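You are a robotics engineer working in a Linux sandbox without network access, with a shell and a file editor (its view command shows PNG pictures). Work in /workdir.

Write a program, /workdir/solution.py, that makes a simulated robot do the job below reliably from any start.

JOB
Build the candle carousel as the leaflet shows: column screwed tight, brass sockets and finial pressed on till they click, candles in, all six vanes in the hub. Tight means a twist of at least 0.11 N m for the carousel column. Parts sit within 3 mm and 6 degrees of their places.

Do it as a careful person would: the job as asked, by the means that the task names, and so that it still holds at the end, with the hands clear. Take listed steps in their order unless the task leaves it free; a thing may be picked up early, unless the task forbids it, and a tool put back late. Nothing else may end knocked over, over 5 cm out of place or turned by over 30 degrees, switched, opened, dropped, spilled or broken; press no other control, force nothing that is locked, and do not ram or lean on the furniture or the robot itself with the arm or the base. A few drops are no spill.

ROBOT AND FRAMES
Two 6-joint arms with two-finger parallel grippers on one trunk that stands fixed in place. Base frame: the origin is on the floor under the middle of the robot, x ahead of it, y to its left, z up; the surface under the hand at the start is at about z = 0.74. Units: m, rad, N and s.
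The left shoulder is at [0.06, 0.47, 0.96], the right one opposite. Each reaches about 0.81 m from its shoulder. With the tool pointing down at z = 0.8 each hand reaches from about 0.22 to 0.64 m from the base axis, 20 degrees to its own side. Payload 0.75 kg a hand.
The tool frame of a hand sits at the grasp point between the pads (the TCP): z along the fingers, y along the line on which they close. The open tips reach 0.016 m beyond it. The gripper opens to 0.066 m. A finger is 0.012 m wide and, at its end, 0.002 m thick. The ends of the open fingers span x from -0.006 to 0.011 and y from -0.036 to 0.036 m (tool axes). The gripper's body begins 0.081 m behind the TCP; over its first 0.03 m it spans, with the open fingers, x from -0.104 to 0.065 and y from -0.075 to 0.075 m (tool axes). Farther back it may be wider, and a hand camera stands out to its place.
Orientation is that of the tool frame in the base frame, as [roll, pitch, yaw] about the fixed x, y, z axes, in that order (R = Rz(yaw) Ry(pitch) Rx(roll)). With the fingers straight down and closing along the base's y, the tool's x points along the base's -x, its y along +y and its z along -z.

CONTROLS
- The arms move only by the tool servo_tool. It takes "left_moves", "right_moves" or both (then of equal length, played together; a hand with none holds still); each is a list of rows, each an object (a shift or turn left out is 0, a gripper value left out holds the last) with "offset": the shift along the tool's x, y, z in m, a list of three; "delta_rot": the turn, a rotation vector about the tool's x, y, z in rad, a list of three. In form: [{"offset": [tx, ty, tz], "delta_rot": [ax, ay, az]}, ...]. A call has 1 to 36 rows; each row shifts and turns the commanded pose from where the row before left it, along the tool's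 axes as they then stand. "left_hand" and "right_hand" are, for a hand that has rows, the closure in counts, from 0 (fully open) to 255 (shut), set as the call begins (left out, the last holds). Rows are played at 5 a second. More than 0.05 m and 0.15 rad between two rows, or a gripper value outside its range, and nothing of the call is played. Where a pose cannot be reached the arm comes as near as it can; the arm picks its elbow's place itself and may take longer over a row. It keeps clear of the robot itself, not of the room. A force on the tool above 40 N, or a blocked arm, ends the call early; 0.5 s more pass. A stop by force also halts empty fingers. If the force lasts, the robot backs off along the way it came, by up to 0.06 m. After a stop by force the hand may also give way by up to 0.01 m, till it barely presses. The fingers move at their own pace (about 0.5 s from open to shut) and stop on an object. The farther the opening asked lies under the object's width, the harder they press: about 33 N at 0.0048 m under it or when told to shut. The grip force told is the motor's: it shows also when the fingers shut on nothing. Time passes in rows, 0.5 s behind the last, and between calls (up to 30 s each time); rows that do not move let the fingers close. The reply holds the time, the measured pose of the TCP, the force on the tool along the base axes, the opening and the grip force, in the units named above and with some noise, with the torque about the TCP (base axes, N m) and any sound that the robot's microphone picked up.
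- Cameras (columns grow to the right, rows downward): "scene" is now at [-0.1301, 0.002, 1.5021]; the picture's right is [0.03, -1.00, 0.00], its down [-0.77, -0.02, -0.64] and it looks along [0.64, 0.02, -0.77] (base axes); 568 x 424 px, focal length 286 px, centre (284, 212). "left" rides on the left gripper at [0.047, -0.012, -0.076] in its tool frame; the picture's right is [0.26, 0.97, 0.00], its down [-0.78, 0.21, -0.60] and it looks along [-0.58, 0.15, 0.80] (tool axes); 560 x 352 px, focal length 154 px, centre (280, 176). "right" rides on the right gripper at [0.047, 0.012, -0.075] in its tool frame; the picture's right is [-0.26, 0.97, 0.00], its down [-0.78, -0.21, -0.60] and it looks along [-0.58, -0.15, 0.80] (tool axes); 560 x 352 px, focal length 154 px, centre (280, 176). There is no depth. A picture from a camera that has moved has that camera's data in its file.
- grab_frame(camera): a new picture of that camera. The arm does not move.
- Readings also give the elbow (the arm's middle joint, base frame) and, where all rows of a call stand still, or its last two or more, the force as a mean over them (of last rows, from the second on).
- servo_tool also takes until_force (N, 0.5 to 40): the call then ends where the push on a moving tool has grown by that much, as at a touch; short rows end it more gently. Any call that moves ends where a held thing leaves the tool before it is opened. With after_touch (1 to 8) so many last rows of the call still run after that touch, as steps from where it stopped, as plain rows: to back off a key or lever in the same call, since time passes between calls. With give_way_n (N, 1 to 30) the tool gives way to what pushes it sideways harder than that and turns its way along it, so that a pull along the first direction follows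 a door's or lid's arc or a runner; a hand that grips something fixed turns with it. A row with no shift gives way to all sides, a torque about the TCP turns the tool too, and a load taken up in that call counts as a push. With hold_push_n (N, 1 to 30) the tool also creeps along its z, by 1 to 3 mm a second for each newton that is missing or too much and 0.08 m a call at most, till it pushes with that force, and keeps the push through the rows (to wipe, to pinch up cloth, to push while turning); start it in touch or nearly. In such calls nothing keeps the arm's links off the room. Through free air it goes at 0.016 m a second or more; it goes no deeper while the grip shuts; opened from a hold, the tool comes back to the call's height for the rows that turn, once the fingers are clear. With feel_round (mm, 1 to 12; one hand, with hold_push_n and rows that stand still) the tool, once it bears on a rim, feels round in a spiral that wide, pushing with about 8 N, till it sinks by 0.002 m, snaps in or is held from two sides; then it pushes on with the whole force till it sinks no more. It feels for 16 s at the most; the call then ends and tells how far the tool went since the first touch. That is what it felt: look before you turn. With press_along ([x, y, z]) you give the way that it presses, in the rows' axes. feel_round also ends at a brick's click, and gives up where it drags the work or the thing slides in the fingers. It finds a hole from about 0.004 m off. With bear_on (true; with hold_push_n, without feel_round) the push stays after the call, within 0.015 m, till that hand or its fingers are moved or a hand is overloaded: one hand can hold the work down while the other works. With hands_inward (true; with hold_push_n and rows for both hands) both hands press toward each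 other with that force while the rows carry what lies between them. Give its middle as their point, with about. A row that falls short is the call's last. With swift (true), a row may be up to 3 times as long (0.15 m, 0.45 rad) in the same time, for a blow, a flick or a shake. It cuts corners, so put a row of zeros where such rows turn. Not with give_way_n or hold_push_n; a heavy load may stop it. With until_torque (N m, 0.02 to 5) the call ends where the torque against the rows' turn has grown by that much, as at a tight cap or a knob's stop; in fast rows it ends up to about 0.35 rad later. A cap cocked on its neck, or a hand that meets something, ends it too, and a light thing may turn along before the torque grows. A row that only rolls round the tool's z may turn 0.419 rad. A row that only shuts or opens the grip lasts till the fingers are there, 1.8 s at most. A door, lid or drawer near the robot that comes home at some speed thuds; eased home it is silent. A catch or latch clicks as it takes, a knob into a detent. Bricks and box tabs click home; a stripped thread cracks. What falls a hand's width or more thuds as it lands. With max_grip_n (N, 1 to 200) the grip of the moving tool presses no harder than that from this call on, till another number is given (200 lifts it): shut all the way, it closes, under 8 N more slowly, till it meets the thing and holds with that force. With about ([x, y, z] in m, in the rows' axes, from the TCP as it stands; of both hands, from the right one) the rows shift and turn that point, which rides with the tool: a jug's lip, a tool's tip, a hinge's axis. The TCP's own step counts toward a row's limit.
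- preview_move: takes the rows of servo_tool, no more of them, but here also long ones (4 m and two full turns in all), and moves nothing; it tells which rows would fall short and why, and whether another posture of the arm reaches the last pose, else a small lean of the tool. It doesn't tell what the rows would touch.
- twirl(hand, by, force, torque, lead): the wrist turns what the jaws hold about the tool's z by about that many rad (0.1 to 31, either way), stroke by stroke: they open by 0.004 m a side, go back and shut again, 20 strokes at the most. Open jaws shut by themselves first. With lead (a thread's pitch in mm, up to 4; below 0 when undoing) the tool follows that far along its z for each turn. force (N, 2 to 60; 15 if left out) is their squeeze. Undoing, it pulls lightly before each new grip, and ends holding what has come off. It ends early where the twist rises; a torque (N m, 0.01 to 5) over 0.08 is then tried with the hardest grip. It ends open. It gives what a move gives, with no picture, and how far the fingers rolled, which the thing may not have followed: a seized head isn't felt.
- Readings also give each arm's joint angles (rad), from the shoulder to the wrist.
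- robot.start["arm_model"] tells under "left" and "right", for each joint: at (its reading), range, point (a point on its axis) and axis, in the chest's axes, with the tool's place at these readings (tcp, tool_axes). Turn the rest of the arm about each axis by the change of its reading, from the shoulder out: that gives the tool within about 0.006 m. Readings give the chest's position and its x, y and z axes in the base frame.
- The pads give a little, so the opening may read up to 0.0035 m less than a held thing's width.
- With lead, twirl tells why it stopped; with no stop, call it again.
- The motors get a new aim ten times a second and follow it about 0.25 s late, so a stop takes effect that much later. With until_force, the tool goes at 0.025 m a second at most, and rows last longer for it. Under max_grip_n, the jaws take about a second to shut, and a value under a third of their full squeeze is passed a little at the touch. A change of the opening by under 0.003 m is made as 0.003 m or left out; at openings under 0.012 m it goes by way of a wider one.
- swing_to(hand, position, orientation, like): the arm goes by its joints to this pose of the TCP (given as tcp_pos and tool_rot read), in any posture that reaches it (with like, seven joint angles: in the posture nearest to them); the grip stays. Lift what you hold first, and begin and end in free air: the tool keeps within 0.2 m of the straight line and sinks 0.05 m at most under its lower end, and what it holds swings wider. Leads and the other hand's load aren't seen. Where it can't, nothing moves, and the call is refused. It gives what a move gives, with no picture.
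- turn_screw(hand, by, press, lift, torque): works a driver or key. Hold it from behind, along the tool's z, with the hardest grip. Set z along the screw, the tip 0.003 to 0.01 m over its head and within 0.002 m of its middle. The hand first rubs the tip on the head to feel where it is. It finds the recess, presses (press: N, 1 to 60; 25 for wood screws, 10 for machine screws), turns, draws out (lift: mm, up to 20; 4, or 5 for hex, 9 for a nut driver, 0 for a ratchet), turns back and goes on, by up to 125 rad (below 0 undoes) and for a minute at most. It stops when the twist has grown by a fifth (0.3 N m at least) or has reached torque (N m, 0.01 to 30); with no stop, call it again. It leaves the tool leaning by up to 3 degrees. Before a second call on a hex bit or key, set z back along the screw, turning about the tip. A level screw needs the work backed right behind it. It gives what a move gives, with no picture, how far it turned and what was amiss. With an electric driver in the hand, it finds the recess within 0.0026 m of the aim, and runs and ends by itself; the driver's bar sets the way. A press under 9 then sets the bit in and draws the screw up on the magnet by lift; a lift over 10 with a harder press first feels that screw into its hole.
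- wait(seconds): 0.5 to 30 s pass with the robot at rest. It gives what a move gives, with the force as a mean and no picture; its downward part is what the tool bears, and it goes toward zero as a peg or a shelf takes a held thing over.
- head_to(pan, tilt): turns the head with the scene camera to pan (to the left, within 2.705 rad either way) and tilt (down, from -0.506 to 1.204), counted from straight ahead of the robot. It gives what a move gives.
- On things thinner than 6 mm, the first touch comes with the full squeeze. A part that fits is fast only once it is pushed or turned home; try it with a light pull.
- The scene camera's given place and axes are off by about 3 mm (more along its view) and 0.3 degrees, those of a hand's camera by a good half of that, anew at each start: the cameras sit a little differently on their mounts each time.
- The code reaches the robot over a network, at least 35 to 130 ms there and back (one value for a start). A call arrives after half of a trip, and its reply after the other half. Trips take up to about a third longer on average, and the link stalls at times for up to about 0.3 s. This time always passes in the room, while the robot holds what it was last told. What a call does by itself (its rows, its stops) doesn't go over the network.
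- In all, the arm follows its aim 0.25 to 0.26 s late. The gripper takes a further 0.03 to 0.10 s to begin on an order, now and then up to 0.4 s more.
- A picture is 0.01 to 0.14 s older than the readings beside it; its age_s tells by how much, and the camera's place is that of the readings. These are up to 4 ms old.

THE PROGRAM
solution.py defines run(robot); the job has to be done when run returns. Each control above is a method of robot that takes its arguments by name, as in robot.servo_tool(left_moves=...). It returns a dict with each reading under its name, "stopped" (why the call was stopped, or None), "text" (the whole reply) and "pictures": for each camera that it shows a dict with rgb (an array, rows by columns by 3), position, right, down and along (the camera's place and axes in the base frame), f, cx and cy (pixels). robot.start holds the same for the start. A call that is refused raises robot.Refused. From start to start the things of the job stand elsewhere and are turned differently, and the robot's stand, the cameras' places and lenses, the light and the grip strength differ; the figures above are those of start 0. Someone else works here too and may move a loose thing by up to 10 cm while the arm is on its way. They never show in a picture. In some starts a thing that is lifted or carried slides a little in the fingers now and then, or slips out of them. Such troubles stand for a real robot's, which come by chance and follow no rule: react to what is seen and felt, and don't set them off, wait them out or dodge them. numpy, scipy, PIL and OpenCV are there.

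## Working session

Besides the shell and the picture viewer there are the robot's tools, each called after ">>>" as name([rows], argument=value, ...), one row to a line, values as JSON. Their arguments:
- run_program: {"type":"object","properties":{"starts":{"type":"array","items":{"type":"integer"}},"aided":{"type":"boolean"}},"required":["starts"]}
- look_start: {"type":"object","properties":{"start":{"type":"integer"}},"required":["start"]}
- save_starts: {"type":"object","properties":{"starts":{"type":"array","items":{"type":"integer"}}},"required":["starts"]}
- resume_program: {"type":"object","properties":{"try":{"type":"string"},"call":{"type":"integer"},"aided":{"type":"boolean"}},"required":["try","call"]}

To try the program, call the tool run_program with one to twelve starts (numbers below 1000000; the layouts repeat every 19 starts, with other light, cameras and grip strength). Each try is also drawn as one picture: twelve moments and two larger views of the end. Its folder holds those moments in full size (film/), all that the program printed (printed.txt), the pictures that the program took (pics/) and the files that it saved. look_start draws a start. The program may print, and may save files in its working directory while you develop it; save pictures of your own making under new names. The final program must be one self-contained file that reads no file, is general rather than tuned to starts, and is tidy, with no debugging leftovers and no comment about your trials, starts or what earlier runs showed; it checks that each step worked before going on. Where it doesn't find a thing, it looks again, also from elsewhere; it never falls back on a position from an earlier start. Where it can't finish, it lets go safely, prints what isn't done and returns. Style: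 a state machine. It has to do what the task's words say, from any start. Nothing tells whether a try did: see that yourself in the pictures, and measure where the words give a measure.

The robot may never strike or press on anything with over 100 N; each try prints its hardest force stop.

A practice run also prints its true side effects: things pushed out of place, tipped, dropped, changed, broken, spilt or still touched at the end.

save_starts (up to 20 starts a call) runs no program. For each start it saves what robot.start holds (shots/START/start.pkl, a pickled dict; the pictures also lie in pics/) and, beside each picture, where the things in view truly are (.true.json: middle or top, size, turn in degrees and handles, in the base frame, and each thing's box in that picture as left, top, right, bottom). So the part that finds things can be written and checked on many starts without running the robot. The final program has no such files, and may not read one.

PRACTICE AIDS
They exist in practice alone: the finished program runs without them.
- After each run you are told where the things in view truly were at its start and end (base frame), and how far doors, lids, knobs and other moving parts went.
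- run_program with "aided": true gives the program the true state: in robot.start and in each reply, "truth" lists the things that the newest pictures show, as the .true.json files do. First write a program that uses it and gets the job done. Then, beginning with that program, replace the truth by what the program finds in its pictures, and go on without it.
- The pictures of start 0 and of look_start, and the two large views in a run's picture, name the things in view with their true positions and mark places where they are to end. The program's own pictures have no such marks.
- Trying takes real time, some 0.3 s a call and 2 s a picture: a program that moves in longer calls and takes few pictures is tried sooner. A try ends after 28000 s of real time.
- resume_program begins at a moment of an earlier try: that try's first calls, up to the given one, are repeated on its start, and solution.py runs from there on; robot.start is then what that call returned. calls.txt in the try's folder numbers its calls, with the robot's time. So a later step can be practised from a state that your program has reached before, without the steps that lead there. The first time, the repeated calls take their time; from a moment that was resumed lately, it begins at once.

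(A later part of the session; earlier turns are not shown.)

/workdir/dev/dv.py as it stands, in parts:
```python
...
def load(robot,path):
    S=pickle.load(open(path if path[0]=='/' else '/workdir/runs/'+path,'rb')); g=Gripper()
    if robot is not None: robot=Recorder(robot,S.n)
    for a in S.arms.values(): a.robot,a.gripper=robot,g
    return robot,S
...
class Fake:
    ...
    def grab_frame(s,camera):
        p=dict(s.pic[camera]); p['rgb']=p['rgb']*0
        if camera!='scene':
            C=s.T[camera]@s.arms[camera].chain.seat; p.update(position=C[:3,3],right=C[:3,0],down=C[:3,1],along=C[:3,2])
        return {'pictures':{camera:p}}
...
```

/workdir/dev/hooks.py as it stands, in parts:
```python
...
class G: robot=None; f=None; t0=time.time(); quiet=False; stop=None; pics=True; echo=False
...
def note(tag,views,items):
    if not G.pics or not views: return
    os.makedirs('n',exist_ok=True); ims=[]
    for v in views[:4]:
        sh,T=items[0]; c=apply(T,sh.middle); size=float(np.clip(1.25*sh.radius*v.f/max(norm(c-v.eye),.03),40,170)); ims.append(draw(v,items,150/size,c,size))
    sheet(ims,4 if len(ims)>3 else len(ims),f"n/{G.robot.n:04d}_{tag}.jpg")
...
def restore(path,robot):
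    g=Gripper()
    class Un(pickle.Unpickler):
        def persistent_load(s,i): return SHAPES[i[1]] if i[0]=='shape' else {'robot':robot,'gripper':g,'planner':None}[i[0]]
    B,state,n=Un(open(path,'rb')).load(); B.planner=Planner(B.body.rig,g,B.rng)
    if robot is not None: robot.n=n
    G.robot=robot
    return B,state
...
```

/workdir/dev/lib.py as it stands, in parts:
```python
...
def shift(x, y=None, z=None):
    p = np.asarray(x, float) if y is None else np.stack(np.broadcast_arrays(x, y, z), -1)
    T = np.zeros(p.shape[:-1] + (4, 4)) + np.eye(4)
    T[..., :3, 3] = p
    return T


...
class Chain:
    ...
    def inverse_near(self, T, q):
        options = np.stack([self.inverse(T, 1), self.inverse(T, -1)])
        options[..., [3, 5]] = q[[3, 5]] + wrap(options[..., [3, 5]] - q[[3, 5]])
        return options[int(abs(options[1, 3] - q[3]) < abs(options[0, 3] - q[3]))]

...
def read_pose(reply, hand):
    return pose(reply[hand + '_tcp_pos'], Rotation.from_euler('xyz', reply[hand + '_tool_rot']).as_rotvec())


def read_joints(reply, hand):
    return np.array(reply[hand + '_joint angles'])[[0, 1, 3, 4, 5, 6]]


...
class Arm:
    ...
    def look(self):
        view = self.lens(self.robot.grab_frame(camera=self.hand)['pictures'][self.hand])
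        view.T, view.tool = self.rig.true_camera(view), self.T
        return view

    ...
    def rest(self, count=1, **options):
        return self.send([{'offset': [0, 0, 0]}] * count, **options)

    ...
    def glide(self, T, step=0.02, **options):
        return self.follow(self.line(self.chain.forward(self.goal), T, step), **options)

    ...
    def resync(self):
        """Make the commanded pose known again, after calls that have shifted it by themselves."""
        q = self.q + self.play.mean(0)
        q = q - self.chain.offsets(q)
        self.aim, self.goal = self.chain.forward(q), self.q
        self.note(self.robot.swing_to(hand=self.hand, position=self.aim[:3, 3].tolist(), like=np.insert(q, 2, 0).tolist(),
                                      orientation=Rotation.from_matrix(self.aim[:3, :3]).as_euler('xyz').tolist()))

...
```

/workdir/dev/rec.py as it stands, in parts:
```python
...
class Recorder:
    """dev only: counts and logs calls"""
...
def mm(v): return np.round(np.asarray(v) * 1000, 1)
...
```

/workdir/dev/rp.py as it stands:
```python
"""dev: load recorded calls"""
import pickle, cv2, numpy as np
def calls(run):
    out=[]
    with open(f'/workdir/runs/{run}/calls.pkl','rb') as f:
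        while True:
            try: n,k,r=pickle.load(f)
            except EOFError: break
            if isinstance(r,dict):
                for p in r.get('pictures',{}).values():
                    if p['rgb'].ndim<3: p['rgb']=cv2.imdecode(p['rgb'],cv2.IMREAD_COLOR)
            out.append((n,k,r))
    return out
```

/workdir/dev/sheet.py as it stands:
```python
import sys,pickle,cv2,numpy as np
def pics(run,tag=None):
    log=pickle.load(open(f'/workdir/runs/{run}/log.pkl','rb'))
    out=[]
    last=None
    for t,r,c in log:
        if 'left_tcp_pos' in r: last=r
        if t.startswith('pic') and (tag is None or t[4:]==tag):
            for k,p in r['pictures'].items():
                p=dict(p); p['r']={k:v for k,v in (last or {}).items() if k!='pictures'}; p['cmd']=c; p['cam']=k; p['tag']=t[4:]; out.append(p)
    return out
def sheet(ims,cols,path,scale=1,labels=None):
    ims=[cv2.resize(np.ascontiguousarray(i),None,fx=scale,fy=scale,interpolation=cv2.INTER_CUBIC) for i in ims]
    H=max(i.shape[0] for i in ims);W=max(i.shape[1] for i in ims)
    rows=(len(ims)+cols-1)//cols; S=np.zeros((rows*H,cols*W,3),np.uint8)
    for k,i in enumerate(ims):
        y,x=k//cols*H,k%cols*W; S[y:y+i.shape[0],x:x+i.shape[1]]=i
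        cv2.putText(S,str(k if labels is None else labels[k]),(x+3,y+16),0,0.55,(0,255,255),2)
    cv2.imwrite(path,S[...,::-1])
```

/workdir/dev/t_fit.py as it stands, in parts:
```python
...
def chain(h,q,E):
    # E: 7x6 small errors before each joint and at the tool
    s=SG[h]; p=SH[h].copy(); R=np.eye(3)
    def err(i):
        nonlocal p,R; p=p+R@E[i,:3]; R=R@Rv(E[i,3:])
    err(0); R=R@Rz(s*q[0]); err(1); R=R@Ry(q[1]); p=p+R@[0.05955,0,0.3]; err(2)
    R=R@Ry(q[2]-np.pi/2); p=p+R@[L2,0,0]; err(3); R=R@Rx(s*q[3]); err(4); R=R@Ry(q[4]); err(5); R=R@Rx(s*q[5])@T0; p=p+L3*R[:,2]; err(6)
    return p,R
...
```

View /workdir/runs/028_start3/film/11_194s.png

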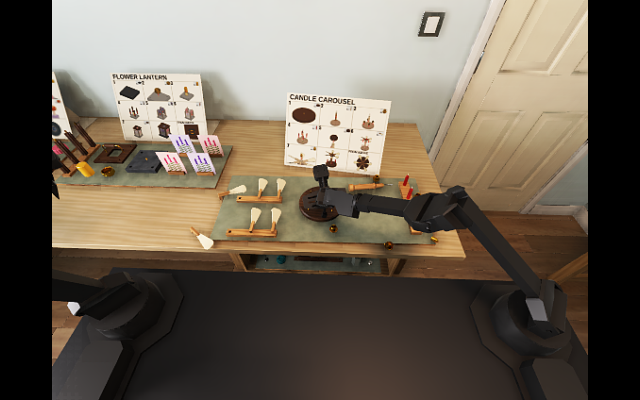

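```bash
cd /workdir/dev; python3 -c "
import rp,numpy as np
C=rp.calls('028_start8')
for i in list(range(78,92))+list(range(343,366))+list(range(424,432)):
    n,k,r=C[i]
    if 'left_tcp_pos' in r: print(i,n,len(k.get('left_moves',[])),r['left_tcp_pos'],r['left_tool_rot'],r['left_ft_force'],r['left_wrist_torque'],r['left_gripper_width'],r['left_joint angles'][1:4])
"; python3 - <<'E'
import json,glob
for f in glob.glob('/workdir/shots/3/pics/*scene.true.json'):
    for t in json.load(open(f)) if isinstance(json.load(open(f)),list) else json.load(open(f)).get('things',[]):
        if 'foot' in str(t) or 'board' in str(t): print(t)
E
```

```text
78 servo_tool 3 [0.5576, 0.14, 0.7872] [3.142, 0.276, 2.899] [-7.7, 5.1, 5.1] [-0.03, -0.07, 0.0] 0.022 [0.899, 0.0, 1.086]
79 servo_tool 6 [0.558, 0.1404, 0.7872] [3.142, 0.276, 2.901] [-9.4, 6.2, 5.1] [-0.05, -0.1, -0.01] 0.007 [0.899, 0.0, 1.086]
80 servo_tool 4 [0.5538, 0.1435, 0.7873] [3.131, 0.248, 2.899] [1.9, -1.2, -3.9] [-0.11, -0.15, -0.04] 0.007 [0.899, 0.0, 1.08]
82 servo_tool 9 [0.446, 0.1546, 0.79] [3.133, 0.225, 2.213] [4.8, -3.6, -6.5] [-0.02, -0.1, 0.01] 0.007 [0.609, 0.0, 1.637]
84 servo_tool 3 [0.4527, 0.1491, 0.7965] [3.124, 0.248, 2.212] [-3.9, 3.7, -2.3] [-0.07, -0.05, 0.04] 0.007 [0.609, 0.0, 1.613]
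85 servo_tool 3 [0.4432, 0.1548, 0.787] [3.135, 0.227, 2.202] [0.9, -1.0, -0.9] [0.09, 0.03, 0.0] 0.007 [0.609, 0.0, 1.649]
86 servo_tool 3 [0.4529, 0.1476, 0.7951] [3.124, 0.262, 2.206] [-3.6, 3.1, -3.3] [0.04, 0.03, -0.04] 0.007 [0.609, 0.0, 1.621]
87 servo_tool 3 [0.4467, 0.1534, 0.7884] [3.129, 0.243, 2.212] [2.1, -1.7, -2.6] [-0.03, 0.0, 0.04] 0.007 [0.609, 0.0, 1.646]
88 servo_tool 3 [0.446, 0.1538, 0.7865] [3.131, 0.236, 2.213] [-4.1, 3.7, 5.5] [-0.11, -0.05, 0.06] 0.007 [0.613, 0.0, 1.644]
89 servo_tool 2 [0.4453, 0.1544, 0.7868] [3.133, 0.23, 2.211] [-1.5, 1.3, -1.3] [-0.16, -0.11, 0.03] 0.007 [0.613, 0.0, 1.642]
90 servo_tool 4 [0.4458, 0.1543, 0.7869] [3.131, 0.232, 2.21] [-0.6, -0.1, -1.0] [0.02, 0.11, 0.02] 0.022 [0.613, 0.0, 1.642]
91 servo_tool 5 [0.4378, 0.1628, 0.8227] [3.133, 0.218, 2.208] [4.3, -3.3, -2.5] [-0.11, -0.09, 0.02] 0.022 [0.517, 0.0, 1.672]
343 servo_tool 3 [0.5112, 0.1678, 0.8033] [3.135, 0.541, 1.579] [-0.7, 1.0, 2.1] [0.04, 0.07, -0.12] 0.0185 [0.728, 0.0, 1.445]
344 servo_tool 3 [0.5111, 0.168, 0.8027] [3.136, 0.541, 1.579] [-1.8, 1.3, 3.0] [-0.08, -0.11, 0.04] 0.0185 [0.73, 0.0, 1.445]
345 servo_tool 4 [0.5112, 0.168, 0.8013] [-3.138, 0.534, 1.585] [-2.7, 0.8, 6.8] [-0.12, -0.16, 0.08] 0.0185 [0.735, 0.0, 1.433]
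346 servo_tool 4 [0.5114, 0.1681, 0.8003] [-3.138, 0.536, 1.581] [1.2, -1.8, 11.3] [-0.16, -0.11, 0.08] 0.0185 [0.738, 0.0, 1.435]
347 servo_tool 4 [0.511, 0.1692, 0.7986] [-3.136, 0.529, 1.583] [4.7, -2.4, 14.8] [-0.21, 0.01, -0.04] 0.0185 [0.74, 0.0, 1.435]
348 servo_tool 4 [0.5113, 0.1698, 0.7979] [-3.136, 0.529, 1.585] [3.5, -2.1, 20.6] [-0.2, -0.13, 0.05] 0.0185 [0.74, 0.0, 1.436]
349 servo_tool 4 [0.5109, 0.1701, 0.797] [-3.138, 0.527, 1.583] [4.3, -3.1, 22.1] [-0.24, -0.26, 0.17] 0.0185 [0.742, 0.0, 1.438]
350 servo_tool 4 [0.5109, 0.1704, 0.7967] [-3.14, 0.527, 1.58] [5.2, -3.1, 24.3] [-0.22, -0.19, 0.11] 0.0185 [0.742, 0.0, 1.438]
351 servo_tool 4 [0.5073, 0.171, 0.8007] [-3.121, 0.524, 1.583] [0.6, 0.3, -6.7] [0.01, -0.18, 0.02] 0.0185 [0.731, 0.0, 1.44]
352 servo_tool 3 [0.5091, 0.1682, 0.8014] [-3.136, 0.529, 1.579] [4.0, -2.2, -5.0] [0.15, 0.1, -0.14] 0.0185 [0.731, 0.0, 1.44]
353 servo_tool 3 [0.5103, 0.1663, 0.8034] [3.138, 0.539, 1.583] [6.4, -2.2, -5.7] [0.14, 0.08, -0.09] 0.0185 [0.728, 0.0, 1.443]
354 servo_tool 3 [0.5104, 0.1666, 0.8033] [3.14, 0.537, 1.587] [4.9, -2.2, -4.6] [0.03, -0.05, 0.07] 0.0185 [0.728, 0.0, 1.443]
355 servo_tool 3 [0.5102, 0.166, 0.8038] [3.135, 0.536, 1.581] [7.7, -2.4, -5.5] [0.05, 0.15, -0.04] 0.0185 [0.726, 0.0, 1.445]
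356 servo_tool 3 [0.5102, 0.1659, 0.8039] [3.135, 0.536, 1.581] [5.3, -2.7, -6.1] [0.04, -0.02, 0.06] 0.0185 [0.726, 0.0, 1.445]
357 servo_tool 3 [0.5103, 0.1665, 0.8037] [3.137, 0.536, 1.583] [1.9, -1.5, -1.7] [0.11, 0.05, -0.04] 0.0185 [0.726, 0.0, 1.445]
358 servo_tool 3 [0.5103, 0.1669, 0.8039] [3.14, 0.534, 1.59] [3.4, -0.9, -5.9] [-0.02, -0.13, 0.06] 0.0185 [0.724, 0.0, 1.445]
359 servo_tool 3 [0.5102, 0.1669, 0.8044] [3.14, 0.539, 1.585] [-0.6, -0.8, -2.9] [0.13, -0.12, 0.04] 0.0185 [0.726, 0.0, 1.445]
360 servo_tool 3 [0.5103, 0.167, 0.8044] [3.14, 0.539, 1.585] [-0.7, -0.6, -3.2] [0.12, -0.16, 0.05] 0.0185 [0.726, 0.0, 1.445]
361 servo_tool 3 [0.5109, 0.1668, 0.8046] [3.138, 0.546, 1.583] [2.8, -0.8, -3.1] [0.17, -0.01, -0.05] 0.0185 [0.726, 0.0, 1.445]
362 servo_tool 3 [0.5096, 0.168, 0.7996] [-3.135, 0.543, 1.588] [-2.5, 0.5, -1.3] [0.14, -0.11, 0.07] 0.0185 [0.735, 0.0, 1.445]
363 servo_tool 3 [0.5098, 0.1684, 0.7972] [-3.134, 0.541, 1.587] [1.8, -1.2, -0.3] [0.06, 0.11, -0.05] 0.0185 [0.74, 0.0, 1.445]
364 servo_tool 4 [0.5099, 0.1685, 0.7971] [-3.136, 0.541, 1.587] [-0.9, 0.1, 7.8] [-0.04, 0.04, -0.06] 0.0185 [0.74, 0.0, 1.445]
365 servo_tool 4 [0.5099, 0.1685, 0.797] [-3.133, 0.538, 1.588] [-2.4, -0.1, 12.4] [-0.15, -0.16, 0.09] 0.0185 [0.742, 0.0, 1.442]
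424 servo_tool 4 [0.5093, 0.1658, 0.7962] [-3.138, 0.538, 1.592] [6.4, -2.5, 30.2] [-0.15, -0.2, 0.25] 0.0185 [0.74, 0.0, 1.445]
425 servo_tool 4 [0.5054, 0.1671, 0.8042] [-3.128, 0.531, 1.581] [1.3, -0.5, -6.5] [0.03, -0.17, 0.06] 0.0185 [0.723, 0.0, 1.449]
426 servo_tool 2 [0.5097, 0.1674, 0.8214] [-3.138, 0.536, 1.574] [-1.4, 0.5, -5.8] [0.05, -0.17, 0.07] 0.0185 [0.696, 0.0, 1.433]
427 servo_tool 3 [0.5138, 0.1689, 0.8208] [-3.133, 0.534, 1.571] [-6.4, 2.7, -1.8] [0.01, -0.07, 0.13] 0.0185 [0.71, 0.0, 1.405]
429 servo_tool 5 [0.5588, 0.1516, 0.8388] [-3.129, 0.528, 1.565] [-8.2, 3.5, -3.6] [0.0, -0.32, 0.01] 0.0185 [0.85, 0.0, 1.066]
431 servo_tool 8 [0.4663, 0.2102, 0.834] [-3.14, 0.538, 1.566] [6.3, -2.6, -5.1] [0.1, -0.05, -0.06] 0.0185 [0.52, 0.0, 1.716]
{'name': 'carousel foot', 'centre': [0.548, 0.017, 0.766], 'size': [0.17, 0.17, 0.03], 'yaw': -89.0, 'tilt': 0, 'foot_top_z': [0.751, 0.781], 'box': [264, 188, 310, 224]}
{'name': 'chime candle', 'centre': [0.392, -0.315, 0.79], 'size': [0.013, 0.013, 0.079], 'yaw': -89.0, 'tilt': 0, 'foot_top_z': [0.751, 0.83], 'box': [384, 230, 392, 243]}
{'name': 'chime candle', 'centre': [0.462, -0.314, 0.79], 'size': [0.013, 0.013, 0.079], 'yaw': -89.0, 'tilt': 0, 'foot_top_z': [0.751, 0.83], 'box': [379, 213, 387, 226]}
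{'name': 'chime candle', 'centre': [0.532, -0.313, 0.79], 'size': [0.013, 0.013, 0.079], 'yaw': -89.0, 'tilt': 0, 'foot_top_z': [0.751, 0.83], 'box': [375, 198, 383, 211]}
{'name': 'chime candle', 'centre': [0.602, -0.312, 0.79], 'size': [0.013, 0.013, 0.079], 'yaw': -89.0, 'tilt': 0, 'foot_top_z': [0.751, 0.83], 'box': [372, 186, 377, 197]}
{'name': 'fan hub', 'centre': [0.41, -0.368, 0.761], 'size': [0.048, 0.055, 0.02], 'yaw': 177.0, 'tilt': 0, 'foot_top_z': [0.751, 0.771], 'box': [391, 231, 410, 246]}
{'name': 'fan vane', 'centre': [0.335, 0.435, 0.748], 'size': [0.108, 0.034, 0.03], 'yaw': -126.0, 'tilt': 13, 'foot_top_z': [0.723, 0.773], 'box': [146, 240, 172, 265]}
{'name': 'fan vane', 'centre': [0.405, 0.261, 0.764], 'size': [0.108, 0.034, 0.03], 'yaw': 1.0, 'tilt': 3, 'foot_top_z': [0.746, 0.782], 'box': [209, 220, 222, 247]}
{'name': 'fan vane', 'centre': [0.406, 0.185, 0.764], 'size': [0.108, 0.034, 0.03], 'yaw': 1.0, 'tilt': 3, 'foot_top_z': [0.746, 0.782], 'box': [232, 220, 243, 248]}
{'name': 'fan vane', 'centre': [0.546, 0.379, 0.753], 'size': [0.108, 0.034, 0.03], 'yaw': -64.0, 'tilt': 17, 'foot_top_z': [0.731, 0.775], 'box': [176, 196, 206, 212]}
{'name': 'fan vane', 'centre': [0.56, 0.263, 0.764], 'size': [0.108, 0.034, 0.03], 'yaw': 1.0, 'tilt': 3, 'foot_top_z': [0.746, 0.782], 'box': [218, 189, 225, 211]}
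{'name': 'fan vane', 'centre': [0.561, 0.188, 0.764], 'size': [0.108, 0.034, 0.03], 'yaw': 1.0, 'tilt': 3, 'foot_top_z': [0.746, 0.782], 'box': [238, 189, 248, 212]}
{'name': 'carousel column', 'centre': [0.592, -0.177, 0.764], 'size': [0.03, 0.03, 0.181], 'yaw': 3.0, 'tilt': 91, 'foot_top_z': [0.746, 0.783], 'box': [314, 194, 361, 203]}
{'name': 'candle socket', 'centre': [0.394, -0.19, 0.763], 'size': [0.03, 0.03, 0.025], 'yaw': -93.0, 'tilt': 0, 'foot_top_z': [0.751, 0.776], 'box': [343, 236, 352, 245]}
{'name': 'candle socket', 'centre': [0.323, -0.214, 0.755], 'size': [0.03, 0.03, 0.025], 'yaw': -133.0, 'tilt': 68, 'foot_top_z': [0.733, 0.777], 'box': [353, 256, 362, 266]}
{'name': 'candle socket', 'centre': [0.543, -0.353, 0.763], 'size': [0.03, 0.03, 0.025], 'yaw': -78.0, 'tilt': 0, 'foot_top_z': [0.751, 0.776], 'box': [383, 204, 391, 213]}
```

```bash
cd /workdir/dev; ls ../runs/028_start3/s ../runs/028_start8/s; cat > /workdir/solution.py <<'E'
import sys; sys.path.insert(0,'/workdir/dev')
from hooks import *
def run(robot):
    G.robot=robot=Recorder(robot,1)
    B,state=restore('/workdir/runs/028_start3/s/0106_recover.pkl',robot)
    arm=B.arm; arm.note(robot.start); arm.resync()
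    T=arm.T
    def show(tag):
        a=arm.chain.inverse_near(arm.aim,arm.readings)
        print(tag,mm(arm.T[:3,3]-T[:3,3]),arm.force,mm(a-arm.readings),arm.reply['right_wrist_torque'])
    show('sync')
    for dz in (5,10,15,20,25,30,40):
        try: arm.glide(shift(0,0,dz/1000)@T,rest=3)
        except Trouble as e: print(e)
        show(dz)
    v=arm.look(); cv2.imwrite('a.png',v.rgb[...,::-1])
E
```

```text
../runs/028_start3/s:
0065_choose.pkl
0090_choose.pkl
0106_recover.pkl
0109_recover.pkl
0112_recover.pkl

../runs/028_start8/s:
0065_choose.pkl
0091_choose.pkl
0108_mount.pkl
0137_choose.pkl
0137_screw.pkl
0310_choose.pkl
0324_mount.pkl
0426_mount.pkl
0456_mount.pkl
0471_choose.pkl
0497_choose.pkl
0515_mount.pkl
0524_choose.pkl
0539_mount.pkl
0568_mount.pkl
0580_choose.pkl
0605_choose.pkl
0624_recover.pkl
0627_choose.pkl
0641_mount.pkl
0658_mount.pkl
0667_choose.pkl
0681_mount.pkl
0711_mount.pkl
0723_choose.pkl
0746_choose.pkl
0763_mount.pkl
0779_mount.pkl
0787_choose.pkl
0806_recover.pkl
0809_choose.pkl
0826_mount.pkl
```

>>> resume_program(try="028_start3", call=105)

```text
start 3: the program ran to its end; ended at 197 s after 9 calls; force stops 0; side effects: cc foot is still touched; picture: runs/029_start3/film.png
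truly, at the start (base frame, m): carousel foot middle [0.548, 0.017, 0.766], turned -89.0 degrees; chime candle middle [0.392, -0.315, 0.79], turned -89.0 degrees; chime candle middle [0.462, -0.314, 0.79], turned -89.0 degrees; chime candle middle [0.532, -0.313, 0.79], turned -89.0 degrees; chime candle middle [0.602, -0.312, 0.79], turned -89.0 degrees; fan hub middle [0.41, -0.368, 0.761], turned 177.0 degrees; fan vane middle [0.335, 0.435, 0.748], turned -126.0 degrees; fan vane middle [0.405, 0.261, 0.764], turned 1.0 degrees; fan vane middle [0.406, 0.185, 0.764], turned 1.0 degrees; fan vane middle [0.546, 0.379, 0.753], turned -64.0 degrees; fan vane middle [0.56, 0.263, 0.764], turned 1.0 degrees; fan vane middle [0.561, 0.188, 0.764], turned 1.0 degrees; carousel column middle [0.592, -0.177, 0.764], turned 3.0 degrees; candle socket middle [0.394, -0.19, 0.763], turned -93.0 degrees; candle socket middle [0.323, -0.214, 0.755], turned -133.0 degrees; candle socket middle [0.543, -0.353, 0.763], turned -78.0 degrees
truly, at the end (base frame, m): carousel foot middle [0.542, 0.009, 0.789], turned -90.0 degrees; chime candle middle [0.392, -0.315, 0.79], turned -89.0 degrees; chime candle middle [0.462, -0.314, 0.79], turned -89.0 degrees; chime candle middle [0.602, -0.312, 0.79], turned -89.0 degrees; fan hub middle [0.41, -0.368, 0.761], turned 177.0 degrees; fan vane middle [0.335, 0.435, 0.748], turned -126.0 degrees; fan vane middle [0.405, 0.261, 0.764], turned 1.0 degrees; fan vane middle [0.406, 0.185, 0.764], turned 1.0 degrees; fan vane middle [0.546, 0.379, 0.753], turned -64.0 degrees; fan vane middle [0.56, 0.263, 0.764], turned 1.0 degrees; fan vane middle [0.561, 0.188, 0.764], turned 1.0 degrees; carousel column middle [0.592, -0.177,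 0.765], turned 3.0 degrees; candle socket middle [0.38, -0.025, 0.763], turned -90.0 degrees; candle socket middle [0.323, -0.213, 0.755], turned -135.0 degrees; candle socket middle [0.64, -0.203, 0.763], turned -89.0 degrees; brass finial middle [0.35, -0.372, 0.759], turned 142.0 degrees
sync [0. 0. 0.] [-2.5 -5.9  0.5] [  1.  -32.2   0.6  -7.6  -6.1   6.8] [0.08, -0.08, 0.08]
5 [-0.8 -1.7 -0.1] [-1.36 -1.52 -4.1 ] [ -2.2 -62.1  -1.5 -10.9  -4.    7.2] [0.08, -0.05, 0.12]
10 [-1.1 -2.1 -0.2] [ 6.62  9.66 -6.29] [ -2.2 -69.1   8.5  -4.4   0.7  -0.6] [0.13, -0.1, 0.0]
15 [-2.3 -3.8  0.9] [ 6.1   8.45 -7.16] [ -2.2 -72.3   4.6  -8.3  -3.    3.3] [0.02, -0.09, 0.04]
20 [-2.2 -4.   6.8] [ 7.6  10.26 -7.43] [ -2.2 -67.4  -1.5  -3.4   0.1  -3.8] [0.08, -0.03, 0.06]
25 [-3.  -5.  11.3] [ 7.67 10.16 -7.03] [ -2.3 -66.4 -10.2   1.9   2.9  -9.2] [0.11, -0.04, 0.06]
30 [-2.7 -4.9 15.6] [ 6.83  9.35 -7.07] [ -2.3 -66.2  -9.7   2.5   2.2  -9. ] [0.07, -0.06, 0.08]
40 [-3.1 -5.  22.7] [ 5.75  7.26 -6.53] [ -2.4 -70.9 -11.3   4.9   4.4 -11.1] [0.06, -0.06, 0.04]
```

```bash
cd /workdir/dev; python3 -c "
import rp,numpy as np
from hooks import *
C=rp.calls('028_start8')
for hand,rng in (('right',range(114,134)),('left',range(330,345))):
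  p0=None
  for i in rng:
    n,k,r=C[i]
    if hand+'_tcp_pos' in r:
        T=read_pose(r,hand); q=read_joints(r,hand)
        if p0 is not None: print(i,len(k.get(hand+'_moves',[])),mm(T[:3,3]),mm(q-p0),mm(T[:3,2])/10)
        p0=q
"; grep -n "peck\|down\|shut" ../runs/028_start8/log.txt | sed -n 1,60p | cut -c1-110 | tail -32
```

```text
116 4 [450.1 147.5 847. ] [  0.  31. -19.  14.   2. -21.] [  7.51  88.34 -46.25]
117 3 [452.8 147.6 847.1] [  0.   0.  -2.  -3. -13.   1.] [  8.93  88.21 -46.25]
118 3 [452.9 147.3 846.7] [ 0.  0.  2. -4. -1.  6.] [  8.96  88.08 -46.5 ]
119 3 [454.  146.2 845.6] [  0.   0.  -2. -14.  -4.  12.] [  9.35  87.78 -46.98]
120 3 [453.5 146.4 845.8] [ 0.  0.  2.  2.  2. -7.] [  9.15  87.84 -46.91]
121 3 [453.2 148.  849. ] [ 0.  0. -5. 10.  5. -2.] [  9.01  88.3  -46.06]
122 3 [454.8 145.9 841.7] [-4. 10. -4. -5.  0. 12.] [  8.89  87.83 -46.98]
123 3 [451.9 147.8 842.6] [ 5.  0. -2. -3.  2. -7.] [  8.51  87.9  -46.92]
124 3 [452.9 146.7 844.7] [ -7.   0.   0.  26.  12. -19.] [  7.59  88.51 -45.92]
125 3 [453.7 146.9 845.8] [ 0.  0. -3. -7.  0.  9.] [  7.66  88.51 -45.91]
126 3 [453.7 147.  847.4] [  0.  -1.  -7. -18.   5.   2.] [  7.76  88.31 -46.28]
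127 3 [454.  146.4 841.8] [  0.  10.  -5. -10.   0.   8.] [  7.54  87.87 -47.14]
128 3 [454.  146.4 836.4] [  0.  12. -13. -12.   2.  18.] [  7.46  87.49 -47.85]
129 3 [454.5 146.9 836.3] [  0.   6. -12. -13.   4.  16.] [  7.4   87.41 -48.01]
130 3 [455.1 147.8 836.2] [  0.   7. -10.  -3.   3.   5.] [  7.23  87.53 -47.82]
131 2 [455.7 148.5 839.1] [  0.   0. -14. -16.   4.  14.] [  7.21  87.51 -47.85]
132 4 [456.7 148.7 838.7] [ 0.  1.  2. 11. -7. -7.] [  7.84  87.73 -47.35]
133 4 [456.1 113.8 851. ] [ -36. -158.  275.  148.  -14. -201.] [  8.39  87.14 -48.33]
332 4 [510.4 168.  808.3] [  2.  24.  13.  17. -33. -30.] [  0.46 -50.9  -86.08]
333 3 [511.7 167.7 804.4] [  0.   9.   0.  11. -14.  -9.] [  1.18 -51.23 -85.87]
334 3 [510.4 165.8 804. ] [ 5.  0.  0. -4.  0.  6.] [  1.08 -51.06 -85.97]
335 3 [511.9 167.6 804.4] [-5.  0.  0.  5.  0. -4.] [  1.34 -51.14 -85.92]
336 3 [511.5 166.8 804.4] [ 0.  0.  1.  6.  0. -7.] [  1.29 -51.66 -85.61]
337 3 [510.  167.2 804.2] [ 0.  0.  0. -2.  7.  0.] [  0.57 -51.5  -85.72]
338 3 [511.6 167.  804.2] [ 0.  0.  0.  2. -9.  0.] [  1.39 -51.65 -85.61]
339 3 [511.4 166.2 804.5] [ 0.  0.  2.  5.  0. -9.] [  1.34 -51.92 -85.46]
340 3 [512.  167.5 804.5] [-2.  0.  0.  0.  0.  4.] [  1.4  -51.91 -85.46]
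341 3 [511.5 166.7 804.9] [ 0.  0.  0.  9.  2. -5.] [  1.1  -52.43 -85.15]
342 3 [511.2 167.9 804.1] [  0.   0.   0. -14.   0.   7.] [  1.09 -51.49 -85.72]
343 3 [511.2 167.8 803.3] [ 0.  2.  0.  0.  0. -4.] [  1.08 -51.49 -85.72]
344 3 [511.1 168.  802.7] [ 0.  2.  0.  0. -2.  0.] [  0.98 -51.49 -85.72]
74:382 peck [0. -0.5] [-1.2 0.6 1.6] tool [0.5 -1.2 -0.3]
81:401 peck [0. -0.8] [-0.2 0.5 0.8] tool [0.4 -0.2 -0.2]
88:418 peck [0.2 -1.2] [-1.1 -1.4 0.5] tool [-1.2 -1.1 0.7]
100:456 == set_down socket 1221s
102:468 down [0.4 -1.4 -0.5]
110:486 shut [0.1 -0.1 0. ] width 18.5 19.7
112:488 == set_down socket 1289s
114:494 down [-1.6 2. -2.1]
122:513 shut [-0.5 -0.4 -0.4] width 18.5 19.7
125:515 == set_down socket 1334s
127:521 down [-1. -0.4 -1.5]
135:537 shut [-0.5 0.2 0.7] width 18.5 19.7
142:568 == set_down socket 1416s
144:577 down [-3.4 -4.1 -1.9]
152:593 shut [-0.7 0.5 0.8] width 18.5 19.7
154:595 == set_down socket 1460s
156:602 down [-0.2 0.1 -0.1]
164:624 shut [1.7 -1.4 5. ] width 28.3 19.7
173:639 shut [-0.9 -0.2 -0.3] width 18.5 19.7
180:658 == set_down socket 1561s
182:664 down [-1.4 0.8 -1.6]
190:679 shut [-0.4 -0.5 0.8] width 18.5 19.7
197:711 == set_down socket 1667s
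199:720 down [2.1 -1.1 -0.1]
207:736 shut [0. -0.6 0. ] width 18.5 19.7
209:738 == set_down socket 1724s
211:743 down [-2.3 3.2 -1.7]
219:761 shut [-0.1 0.2 0.3] width 18.5 19.7
226:779 == set_down socket 1786s
228:784 down [0.8 0.4 -0.6]
236:806 shut [1.5 -0.1 2.8] width 28.3 19.7
245:824 shut [-0.1 -0.4 -0.4] width 18.5 19.7
```

```bash
cd /workdir/dev; ls ../runs/028_start8/film ../runs/028_start8/n | tr '\n' ' ' | cut -c1-900; python3 -c "
import rp,numpy as np,cv2
C=rp.calls('028_start8')
ims=[]
for i in (323,329,330,428,430,432):
    for j in (i,i+1):
        n,k,r=C[j]
        if n=='grab_frame':
            im=list(r['pictures'].values())[0]['rgb'][...,::-1].copy(); cv2.putText(im,str(j),(5,20),0,.7,(0,255,255),2); ims.append(im); break
print(len(ims))
cv2.imwrite('/workdir/v/a.png',np.vstack([np.hstack(ims[i:i+2]) for i in range(0,len(ims)-1,2)]))
"
```

```text
../runs/028_start8/film: 00_0s.png 01_34s.png 02_73s.png 03_145s.png 04_206s.png 05_292s.png 06_461s.png 07_634s.png 08_822s.png 09_972s.png 10_1138s.png 11_1269s.png  ../runs/028_start8/n: 0073_built.jpg 0077_close.jpg 0081_held.jpg 0083_held.jpg 0099_refit.jpg 0103_close.jpg 0108_held.jpg 0114_built.jpg 0114_held.jpg 0137_check.jpg 0145_column.jpg 0316_refit.jpg 0320_close.jpg 0324_held.jpg 0330_built.jpg 0330_held.jpg 0432_built.jpg 0432_held.jpg 0456_built.jpg 0460_held.jpg 0477_refit.jpg 0481_close.jpg 0488_held.jpg 0490_held.jpg 0505_refit.jpg 0509_close.jpg 0515_held.jpg 0517_held.jpg 0530_refit.jpg 0534_close.jpg 0539_held.jpg 0546_built.jpg 0546_held.jpg 0568_built.jpg 0572_held.jpg 0586_refit.jpg 0590_close.jpg 0595_held.jpg 0597_held.jpg 0613_refit.jpg 0617_close.jpg 0633_refit.jpg 0637_close.jpg 0641_held.jpg 0647_built.jpg 0647_held.jpg 0658_built.jpg 0660_held.jpg 0673_refi
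6
```

View /workdir/v/a.png

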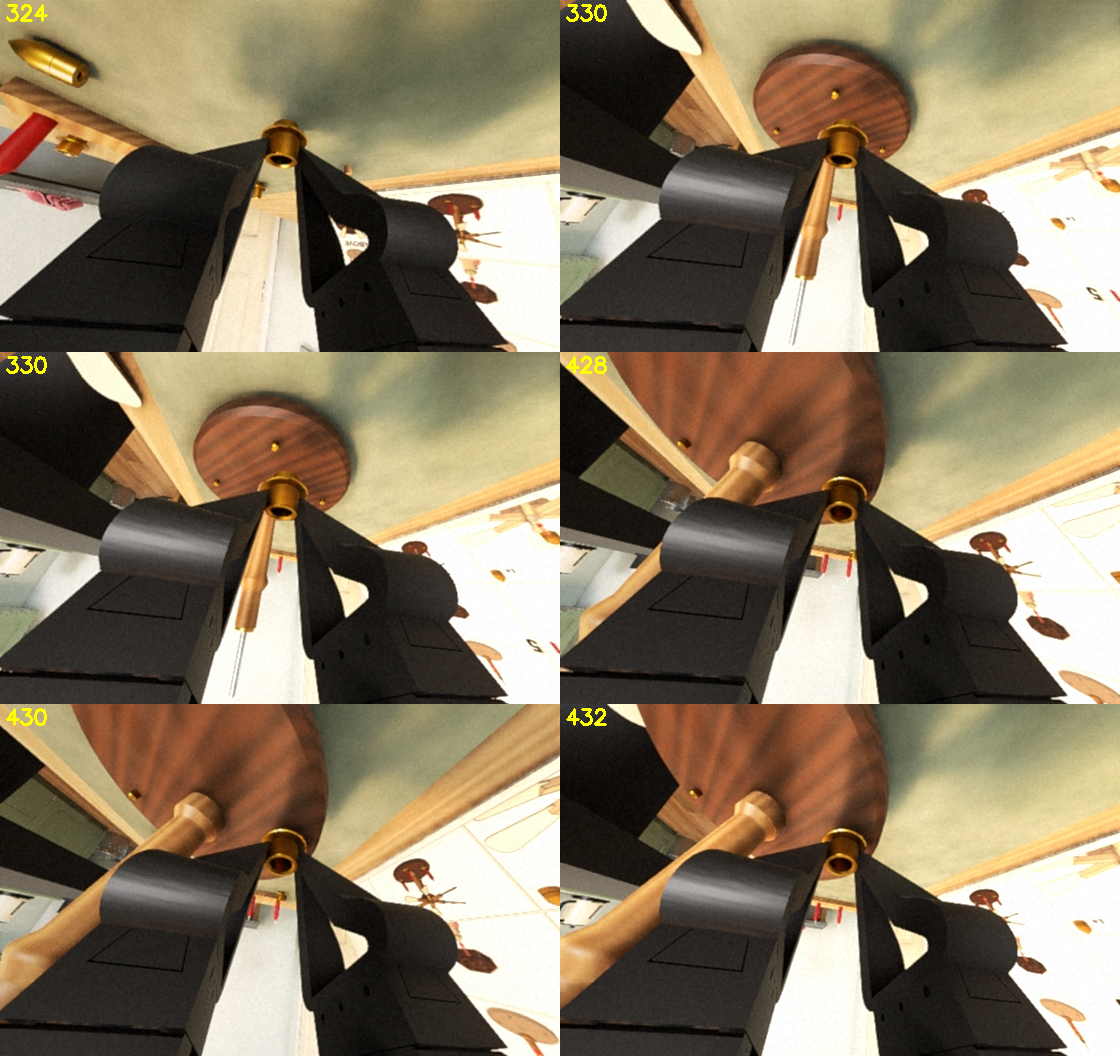

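```bash
cd /workdir/dev; python3 -c "
import rp,numpy as np,cv2
C=rp.calls('028_start8')
print(C[350][2]['text']); print([k for k in C[350][2]])
for i,(n,k,r) in enumerate(C):
    if isinstance(r,dict):
        ex=[l for l in r.get('text','').split('\n') if l and not l.startswith(('left','right','chest','head ','t:'))]
        if ex and n!='grab_frame': print(i,ex)
" | cut -c1-200 | head -60; grep -rl "snap" ../runs/*/printed.txt | head
```

```text
t: 526.7
left_tcp_pos: [0.5109, 0.1704, 0.7967]
left_tool_rot: [-3.14, 0.527, 1.58]
left_ft_force: [5.2, -3.1, 24.3]
left_mean force: [5.99, -3.74, 23.65]
left_wrist_torque: [-0.22, -0.19, 0.11]
left_gripper_width: 0.0185
left_grip_force: 28.9
left_joint angles: [0.417, 0.742, 0.0, 1.438, 0.66, 0.846, -1.566]
left_elbow: [0.285, 0.37, 1.141]
right_tcp_pos: [0.2575, -0.6558, 1.0595]
right_tool_rot: [3.079, 0.15, 2.391]
right_ft_force: [3.1, -2.7, 1.2]
right_mean force: [2.95, -2.42, 1.01]
right_wrist_torque: [-0.08, -0.11, -0.01]
right_gripper_width: 0.0357
right_grip_force: 0.0
right_joint angles: [-0.808, -0.387, 0.0, 1.97, 0.072, 1.414, -0.07]
right_elbow: [0.02, -0.4281, 1.2602]
left joints allow a turn about the tool's z of: [1.396, -4.538]
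chest position: [-0.0002, -0.0002, 0.9599]
chest axes: [[1.0, 0.0, 0.0003], [0.0, 1.0, 0.0002], [-0.0003, -0.0002, 1.0]]
head pan, tilt: [0.182, 0.84]
['stopped', 'text', 't', 'left_tcp_pos', 'left_tool_rot', 'left_ft_force', 'left_mean force', 'left_wrist_torque', 'left_gripper_width', 'left_grip_force', 'left_joint angles', 'left_elbow', 'right_tc
../runs/011_start6/printed.txt
```

```bash
cd /workdir; grep -n -B8 -A6 "snap" runs/011_start6/printed.txt | cut -c1-220; cat runs/011_start6/solution.py | tail -40; grep -l "heard" runs/*/printed.txt runs/*/calls.txt
```

```text
10-0.006 n 75 off [-0.6 -0.8  4.6] tilt [-0.3 -0.   0.4] F [-1.67 -1.92  2.97] w 0.0182
11-0.003 n 76 off [-0.5 -0.6  4. ] tilt [-0.3 -0.1  0.4] F [-3.75 -4.31  6.72] w 0.0182
12-0.0 n 77 off [-0.1 -0.3  3.6] tilt [-0.2 -0.2  0.4] F [-4.33 -4.46  9.91] w 0.0182
13--0.003 n 78 off [0.4 0.2 3.1] tilt [ 0.  -0.3  0.4] F [-5.51 -5.22 11.93] w 0.0182
14-5 n 80 off [0.5 0.3 2.9] tilt [ 0.  -0.3  0.5] F [-3.68 -3.52 13.18] w 0.0182
15-10 n 81 off [0.5 0.4 1.9] tilt [ 0.  -0.3  0.5] F [-2.72 -2.96 15.14] w 0.0182
16-15 n 82 off [0.6 0.4 1.6] tilt [ 0.  -0.3  0.5] F [ 1.29  1.05 18.47] w 0.0182
17-20 n 83 off [ 0.4 -0.1  1.2] tilt [ 0.1 -0.2  0.5] F [ 3.    1.38 20.17] w 0.0182
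18:   [84 servo_tool t=125.8] heard: snap
19-25 n 84 off [-0.6 -0.7 -1.8] tilt [-0.1  0.   0.5] F [ 5.45  4.69 20.89] w 0.0182
20-30 n 85 off [-0.5 -0.8 -2.1] tilt [-0.1 -0.1  0.2] F [ 6.66  5.14 29.8 ] w 0.0182
21-end [ 0.5  1.4 -1. ] ypr[-0.  -3.8  1.7] 0.6690819224327932
22-saved state.pkl at call 90
import sys; sys.path.insert(0,'/workdir/dev')
from dv import *
def run(robot):
    robot,S=load(robot,'010_start6/state.pkl'); arm=S.arms['right']
    S.foot=shift(.5049,-.0889,.7514); T=shift(.3369,-.2399,.7514); goal=S.foot@PIN_PLACES[2]
    print(show(goal)); az=azimuth(arm,goal[:3,3])
    G=hand_pose([0,0,0.017],az,0.3)@shift(-PAD)
    H0,H=pick(S,arm,'socket',T,G,0.02)
    W=goal@G; V=[]
    travel(arm,shift(0,0,0.04)@W,rest=2); V.append(arm.look())
    arm.glide(shift(0,0,0.02)@W,rest=2); V.append(arm.look())
    f=refine(SHAPES['foot'],S.foot,V+[v for v in S.V if v.camera=='right'],stiffness=FLAT); print('foot',show(f.T),f.score); S.foot=f.T; goal=S.foot@PIN_PLACES[2]
    W=goal@inv(H0)
    print('miss',mm(arm.arrive(shift(0,0,0.03)@W,shift(0,0,0.009)@W,0.0005,H0[:3,3])))
    V.append(arm.look()); status(arm,H0,goal)
    sheet([draw(v,[(SHAPES['socket'],arm.T@H0),(SHAPES['foot'],S.foot)],4,goal[:3,3],50) for v in V],3,'hover.png')
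    S.H=H0; S.W=W; S.goal=goal; save(S,'hover.pkl')
    for z in (0.006,0.003,0.0,-0.003):
        arm.bear(shift(0,0,z)@W,point=H0[:3,3],rest=3); status(arm,H0,goal,z)
    V=[arm.look()]
    for F in (5,10,15,20,25,30):
        arm.bear(W,(0,0,-F),point=H0[:3,3],rest=3); status(arm,H0,goal,F)
    V.append(arm.look())
    arm.bear(W,rest=1); arm.rest(3,opening=0.04); arm.glide(shift(0,0,0.03)@W,rest=2); V.append(arm.look())
    f=refine(SHAPES['socket'],goal,V[-1:]); print('end',show(inv(goal)@f.T),f.score)
    sheet([draw(v,[(SHAPES['socket'],goal),(SHAPES['foot'],S.foot)],4,goal[:3,3],50) for v in V],3,'end.png')
    save(S)
runs/011_start6/printed.txt
```

```bash
cd /workdir/dev; cat > /workdir/solution.py <<'E'
import sys; sys.path.insert(0,'/workdir/dev')
from hooks import *
def run(robot):
    G.robot=robot=Recorder(robot,1); G.echo=True
    B,state=restore('/workdir/runs/028_start8/s/0324_mount.pkl',robot)
    arm=B.arm; arm.note(robot.start)
    def truth():
        r=robot.grab_frame(camera='left'); 
        print([(t['name'][-6:],t['centre'],t['tilt'],t['foot_top_z']) for t in r.get('truth',[]) if ('socket' in t['name'] or 'foot' in t['name']) and abs(t['centre'][0]-.48)<.08 and abs(t['centre'][1]-.15)<.08])
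        return r['pictures']['left']['rgb'][...,::-1]
    ims=[truth()]
    arm.resync(); arm.rest(4,opening=0.034); ims.append(truth())
    T=arm.T; arm.glide(T@shift(0,0,-0.02),rest=2); ims.append(truth())
    arm.glide(T@shift(0.02,0,-0.03),rest=2); ims.append(truth())
    cv2.imwrite('a.png',np.vstack([np.hstack(ims[:2]),np.hstack(ims[2:])]))
E
```

```text
(no output)
```

>>> resume_program(try="028_start8", call=350, aided=true)

```text
start 8: the program ran to its end; ended at 533 s after 8 calls; force stops 0; side effects: none; picture: runs/030_start8/film.png
truly, at the start (base frame, m): carousel foot middle [0.559, 0.143, 0.766], turned -90.0 degrees; chime candle middle [0.396, -0.186, 0.79], turned -90.0 degrees; chime candle middle [0.466, -0.186, 0.79], turned -90.0 degrees; chime candle middle [0.536, -0.187, 0.79], turned -90.0 degrees; chime candle middle [0.606, -0.187, 0.79], turned -90.0 degrees; fan hub middle [0.401, -0.003, 0.761], turned -65.0 degrees; fan vane middle [0.349, 0.491, 0.751], turned 43.0 degrees; fan vane middle [0.42, 0.389, 0.764], turned 0.0 degrees; fan vane middle [0.31, 0.251, 0.746], turned -97.0 degrees; fan vane middle [0.576, 0.463, 0.764], turned 0.0 degrees; fan vane middle [0.575, 0.388, 0.764], turned 0.0 degrees; fan vane middle [0.575, 0.313, 0.764], turned 0.0 degrees; carousel column middle [0.549, -0.348, 0.754], turned -81.0 degrees; candle socket middle [0.512, -0.017, 0.763], turned -48.0 degrees; candle socket middle [0.605, -0.148, 0.763], turned 99.0 degrees; candle socket middle [0.4, -0.297, 0.753], turned 122.0 degrees
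truly, at the end (base frame, m): carousel foot middle [0.45, 0.16, 0.766], turned -130.0 degrees; chime candle middle [0.396, -0.186, 0.79], turned -90.0 degrees; chime candle middle [0.466, -0.186, 0.79], turned -90.0 degrees; chime candle middle [0.536, -0.187, 0.79], turned -90.0 degrees; chime candle middle [0.606, -0.187, 0.79], turned -90.0 degrees; fan hub middle [0.402, -0.003, 0.761], turned -65.0 degrees; fan vane middle [0.349, 0.492, 0.751], turned 43.0 degrees; fan vane middle [0.421, 0.389, 0.764], turned 0.0 degrees; fan vane middle [0.31, 0.251, 0.746], turned -97.0 degrees; fan vane middle [0.576, 0.463, 0.764], turned 0.0 degrees; fan vane middle [0.576, 0.388, 0.764], turned 0.0 degrees; carousel column middle [0.45, 0.16, 0.86], turned -39.0 degrees; candle socket middle [0.512, 0.167, 0.783], turned -83.0 degrees; candle socket middle [0.606, -0.148, 0.763], turned 99.0 degrees; candle socket middle [0.4, -0.297, 0.753], turned 122.0 degrees; candle socket middle [0.351, -0.202, 0.763], turned -37.0 degrees
[('l foot', [0.45, 0.16, 0.766], 0, [0.751, 0.781]), ('socket', [0.512, 0.167, 0.783], 11, [0.768, 0.799])]
[('l foot', [0.45, 0.16, 0.766], 0, [0.751, 0.781]), ('socket', [0.512, 0.167, 0.783], 9, [0.768, 0.798])]
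[('l foot', [0.45, 0.16, 0.766], 0, [0.751, 0.781]), ('socket', [0.512, 0.167, 0.783], 9, [0.768, 0.798])]
[('l foot', [0.45, 0.16, 0.766], 0, [0.751, 0.781]), ('socket', [0.512, 0.167, 0.783], 9, [0.768, 0.798])]
```

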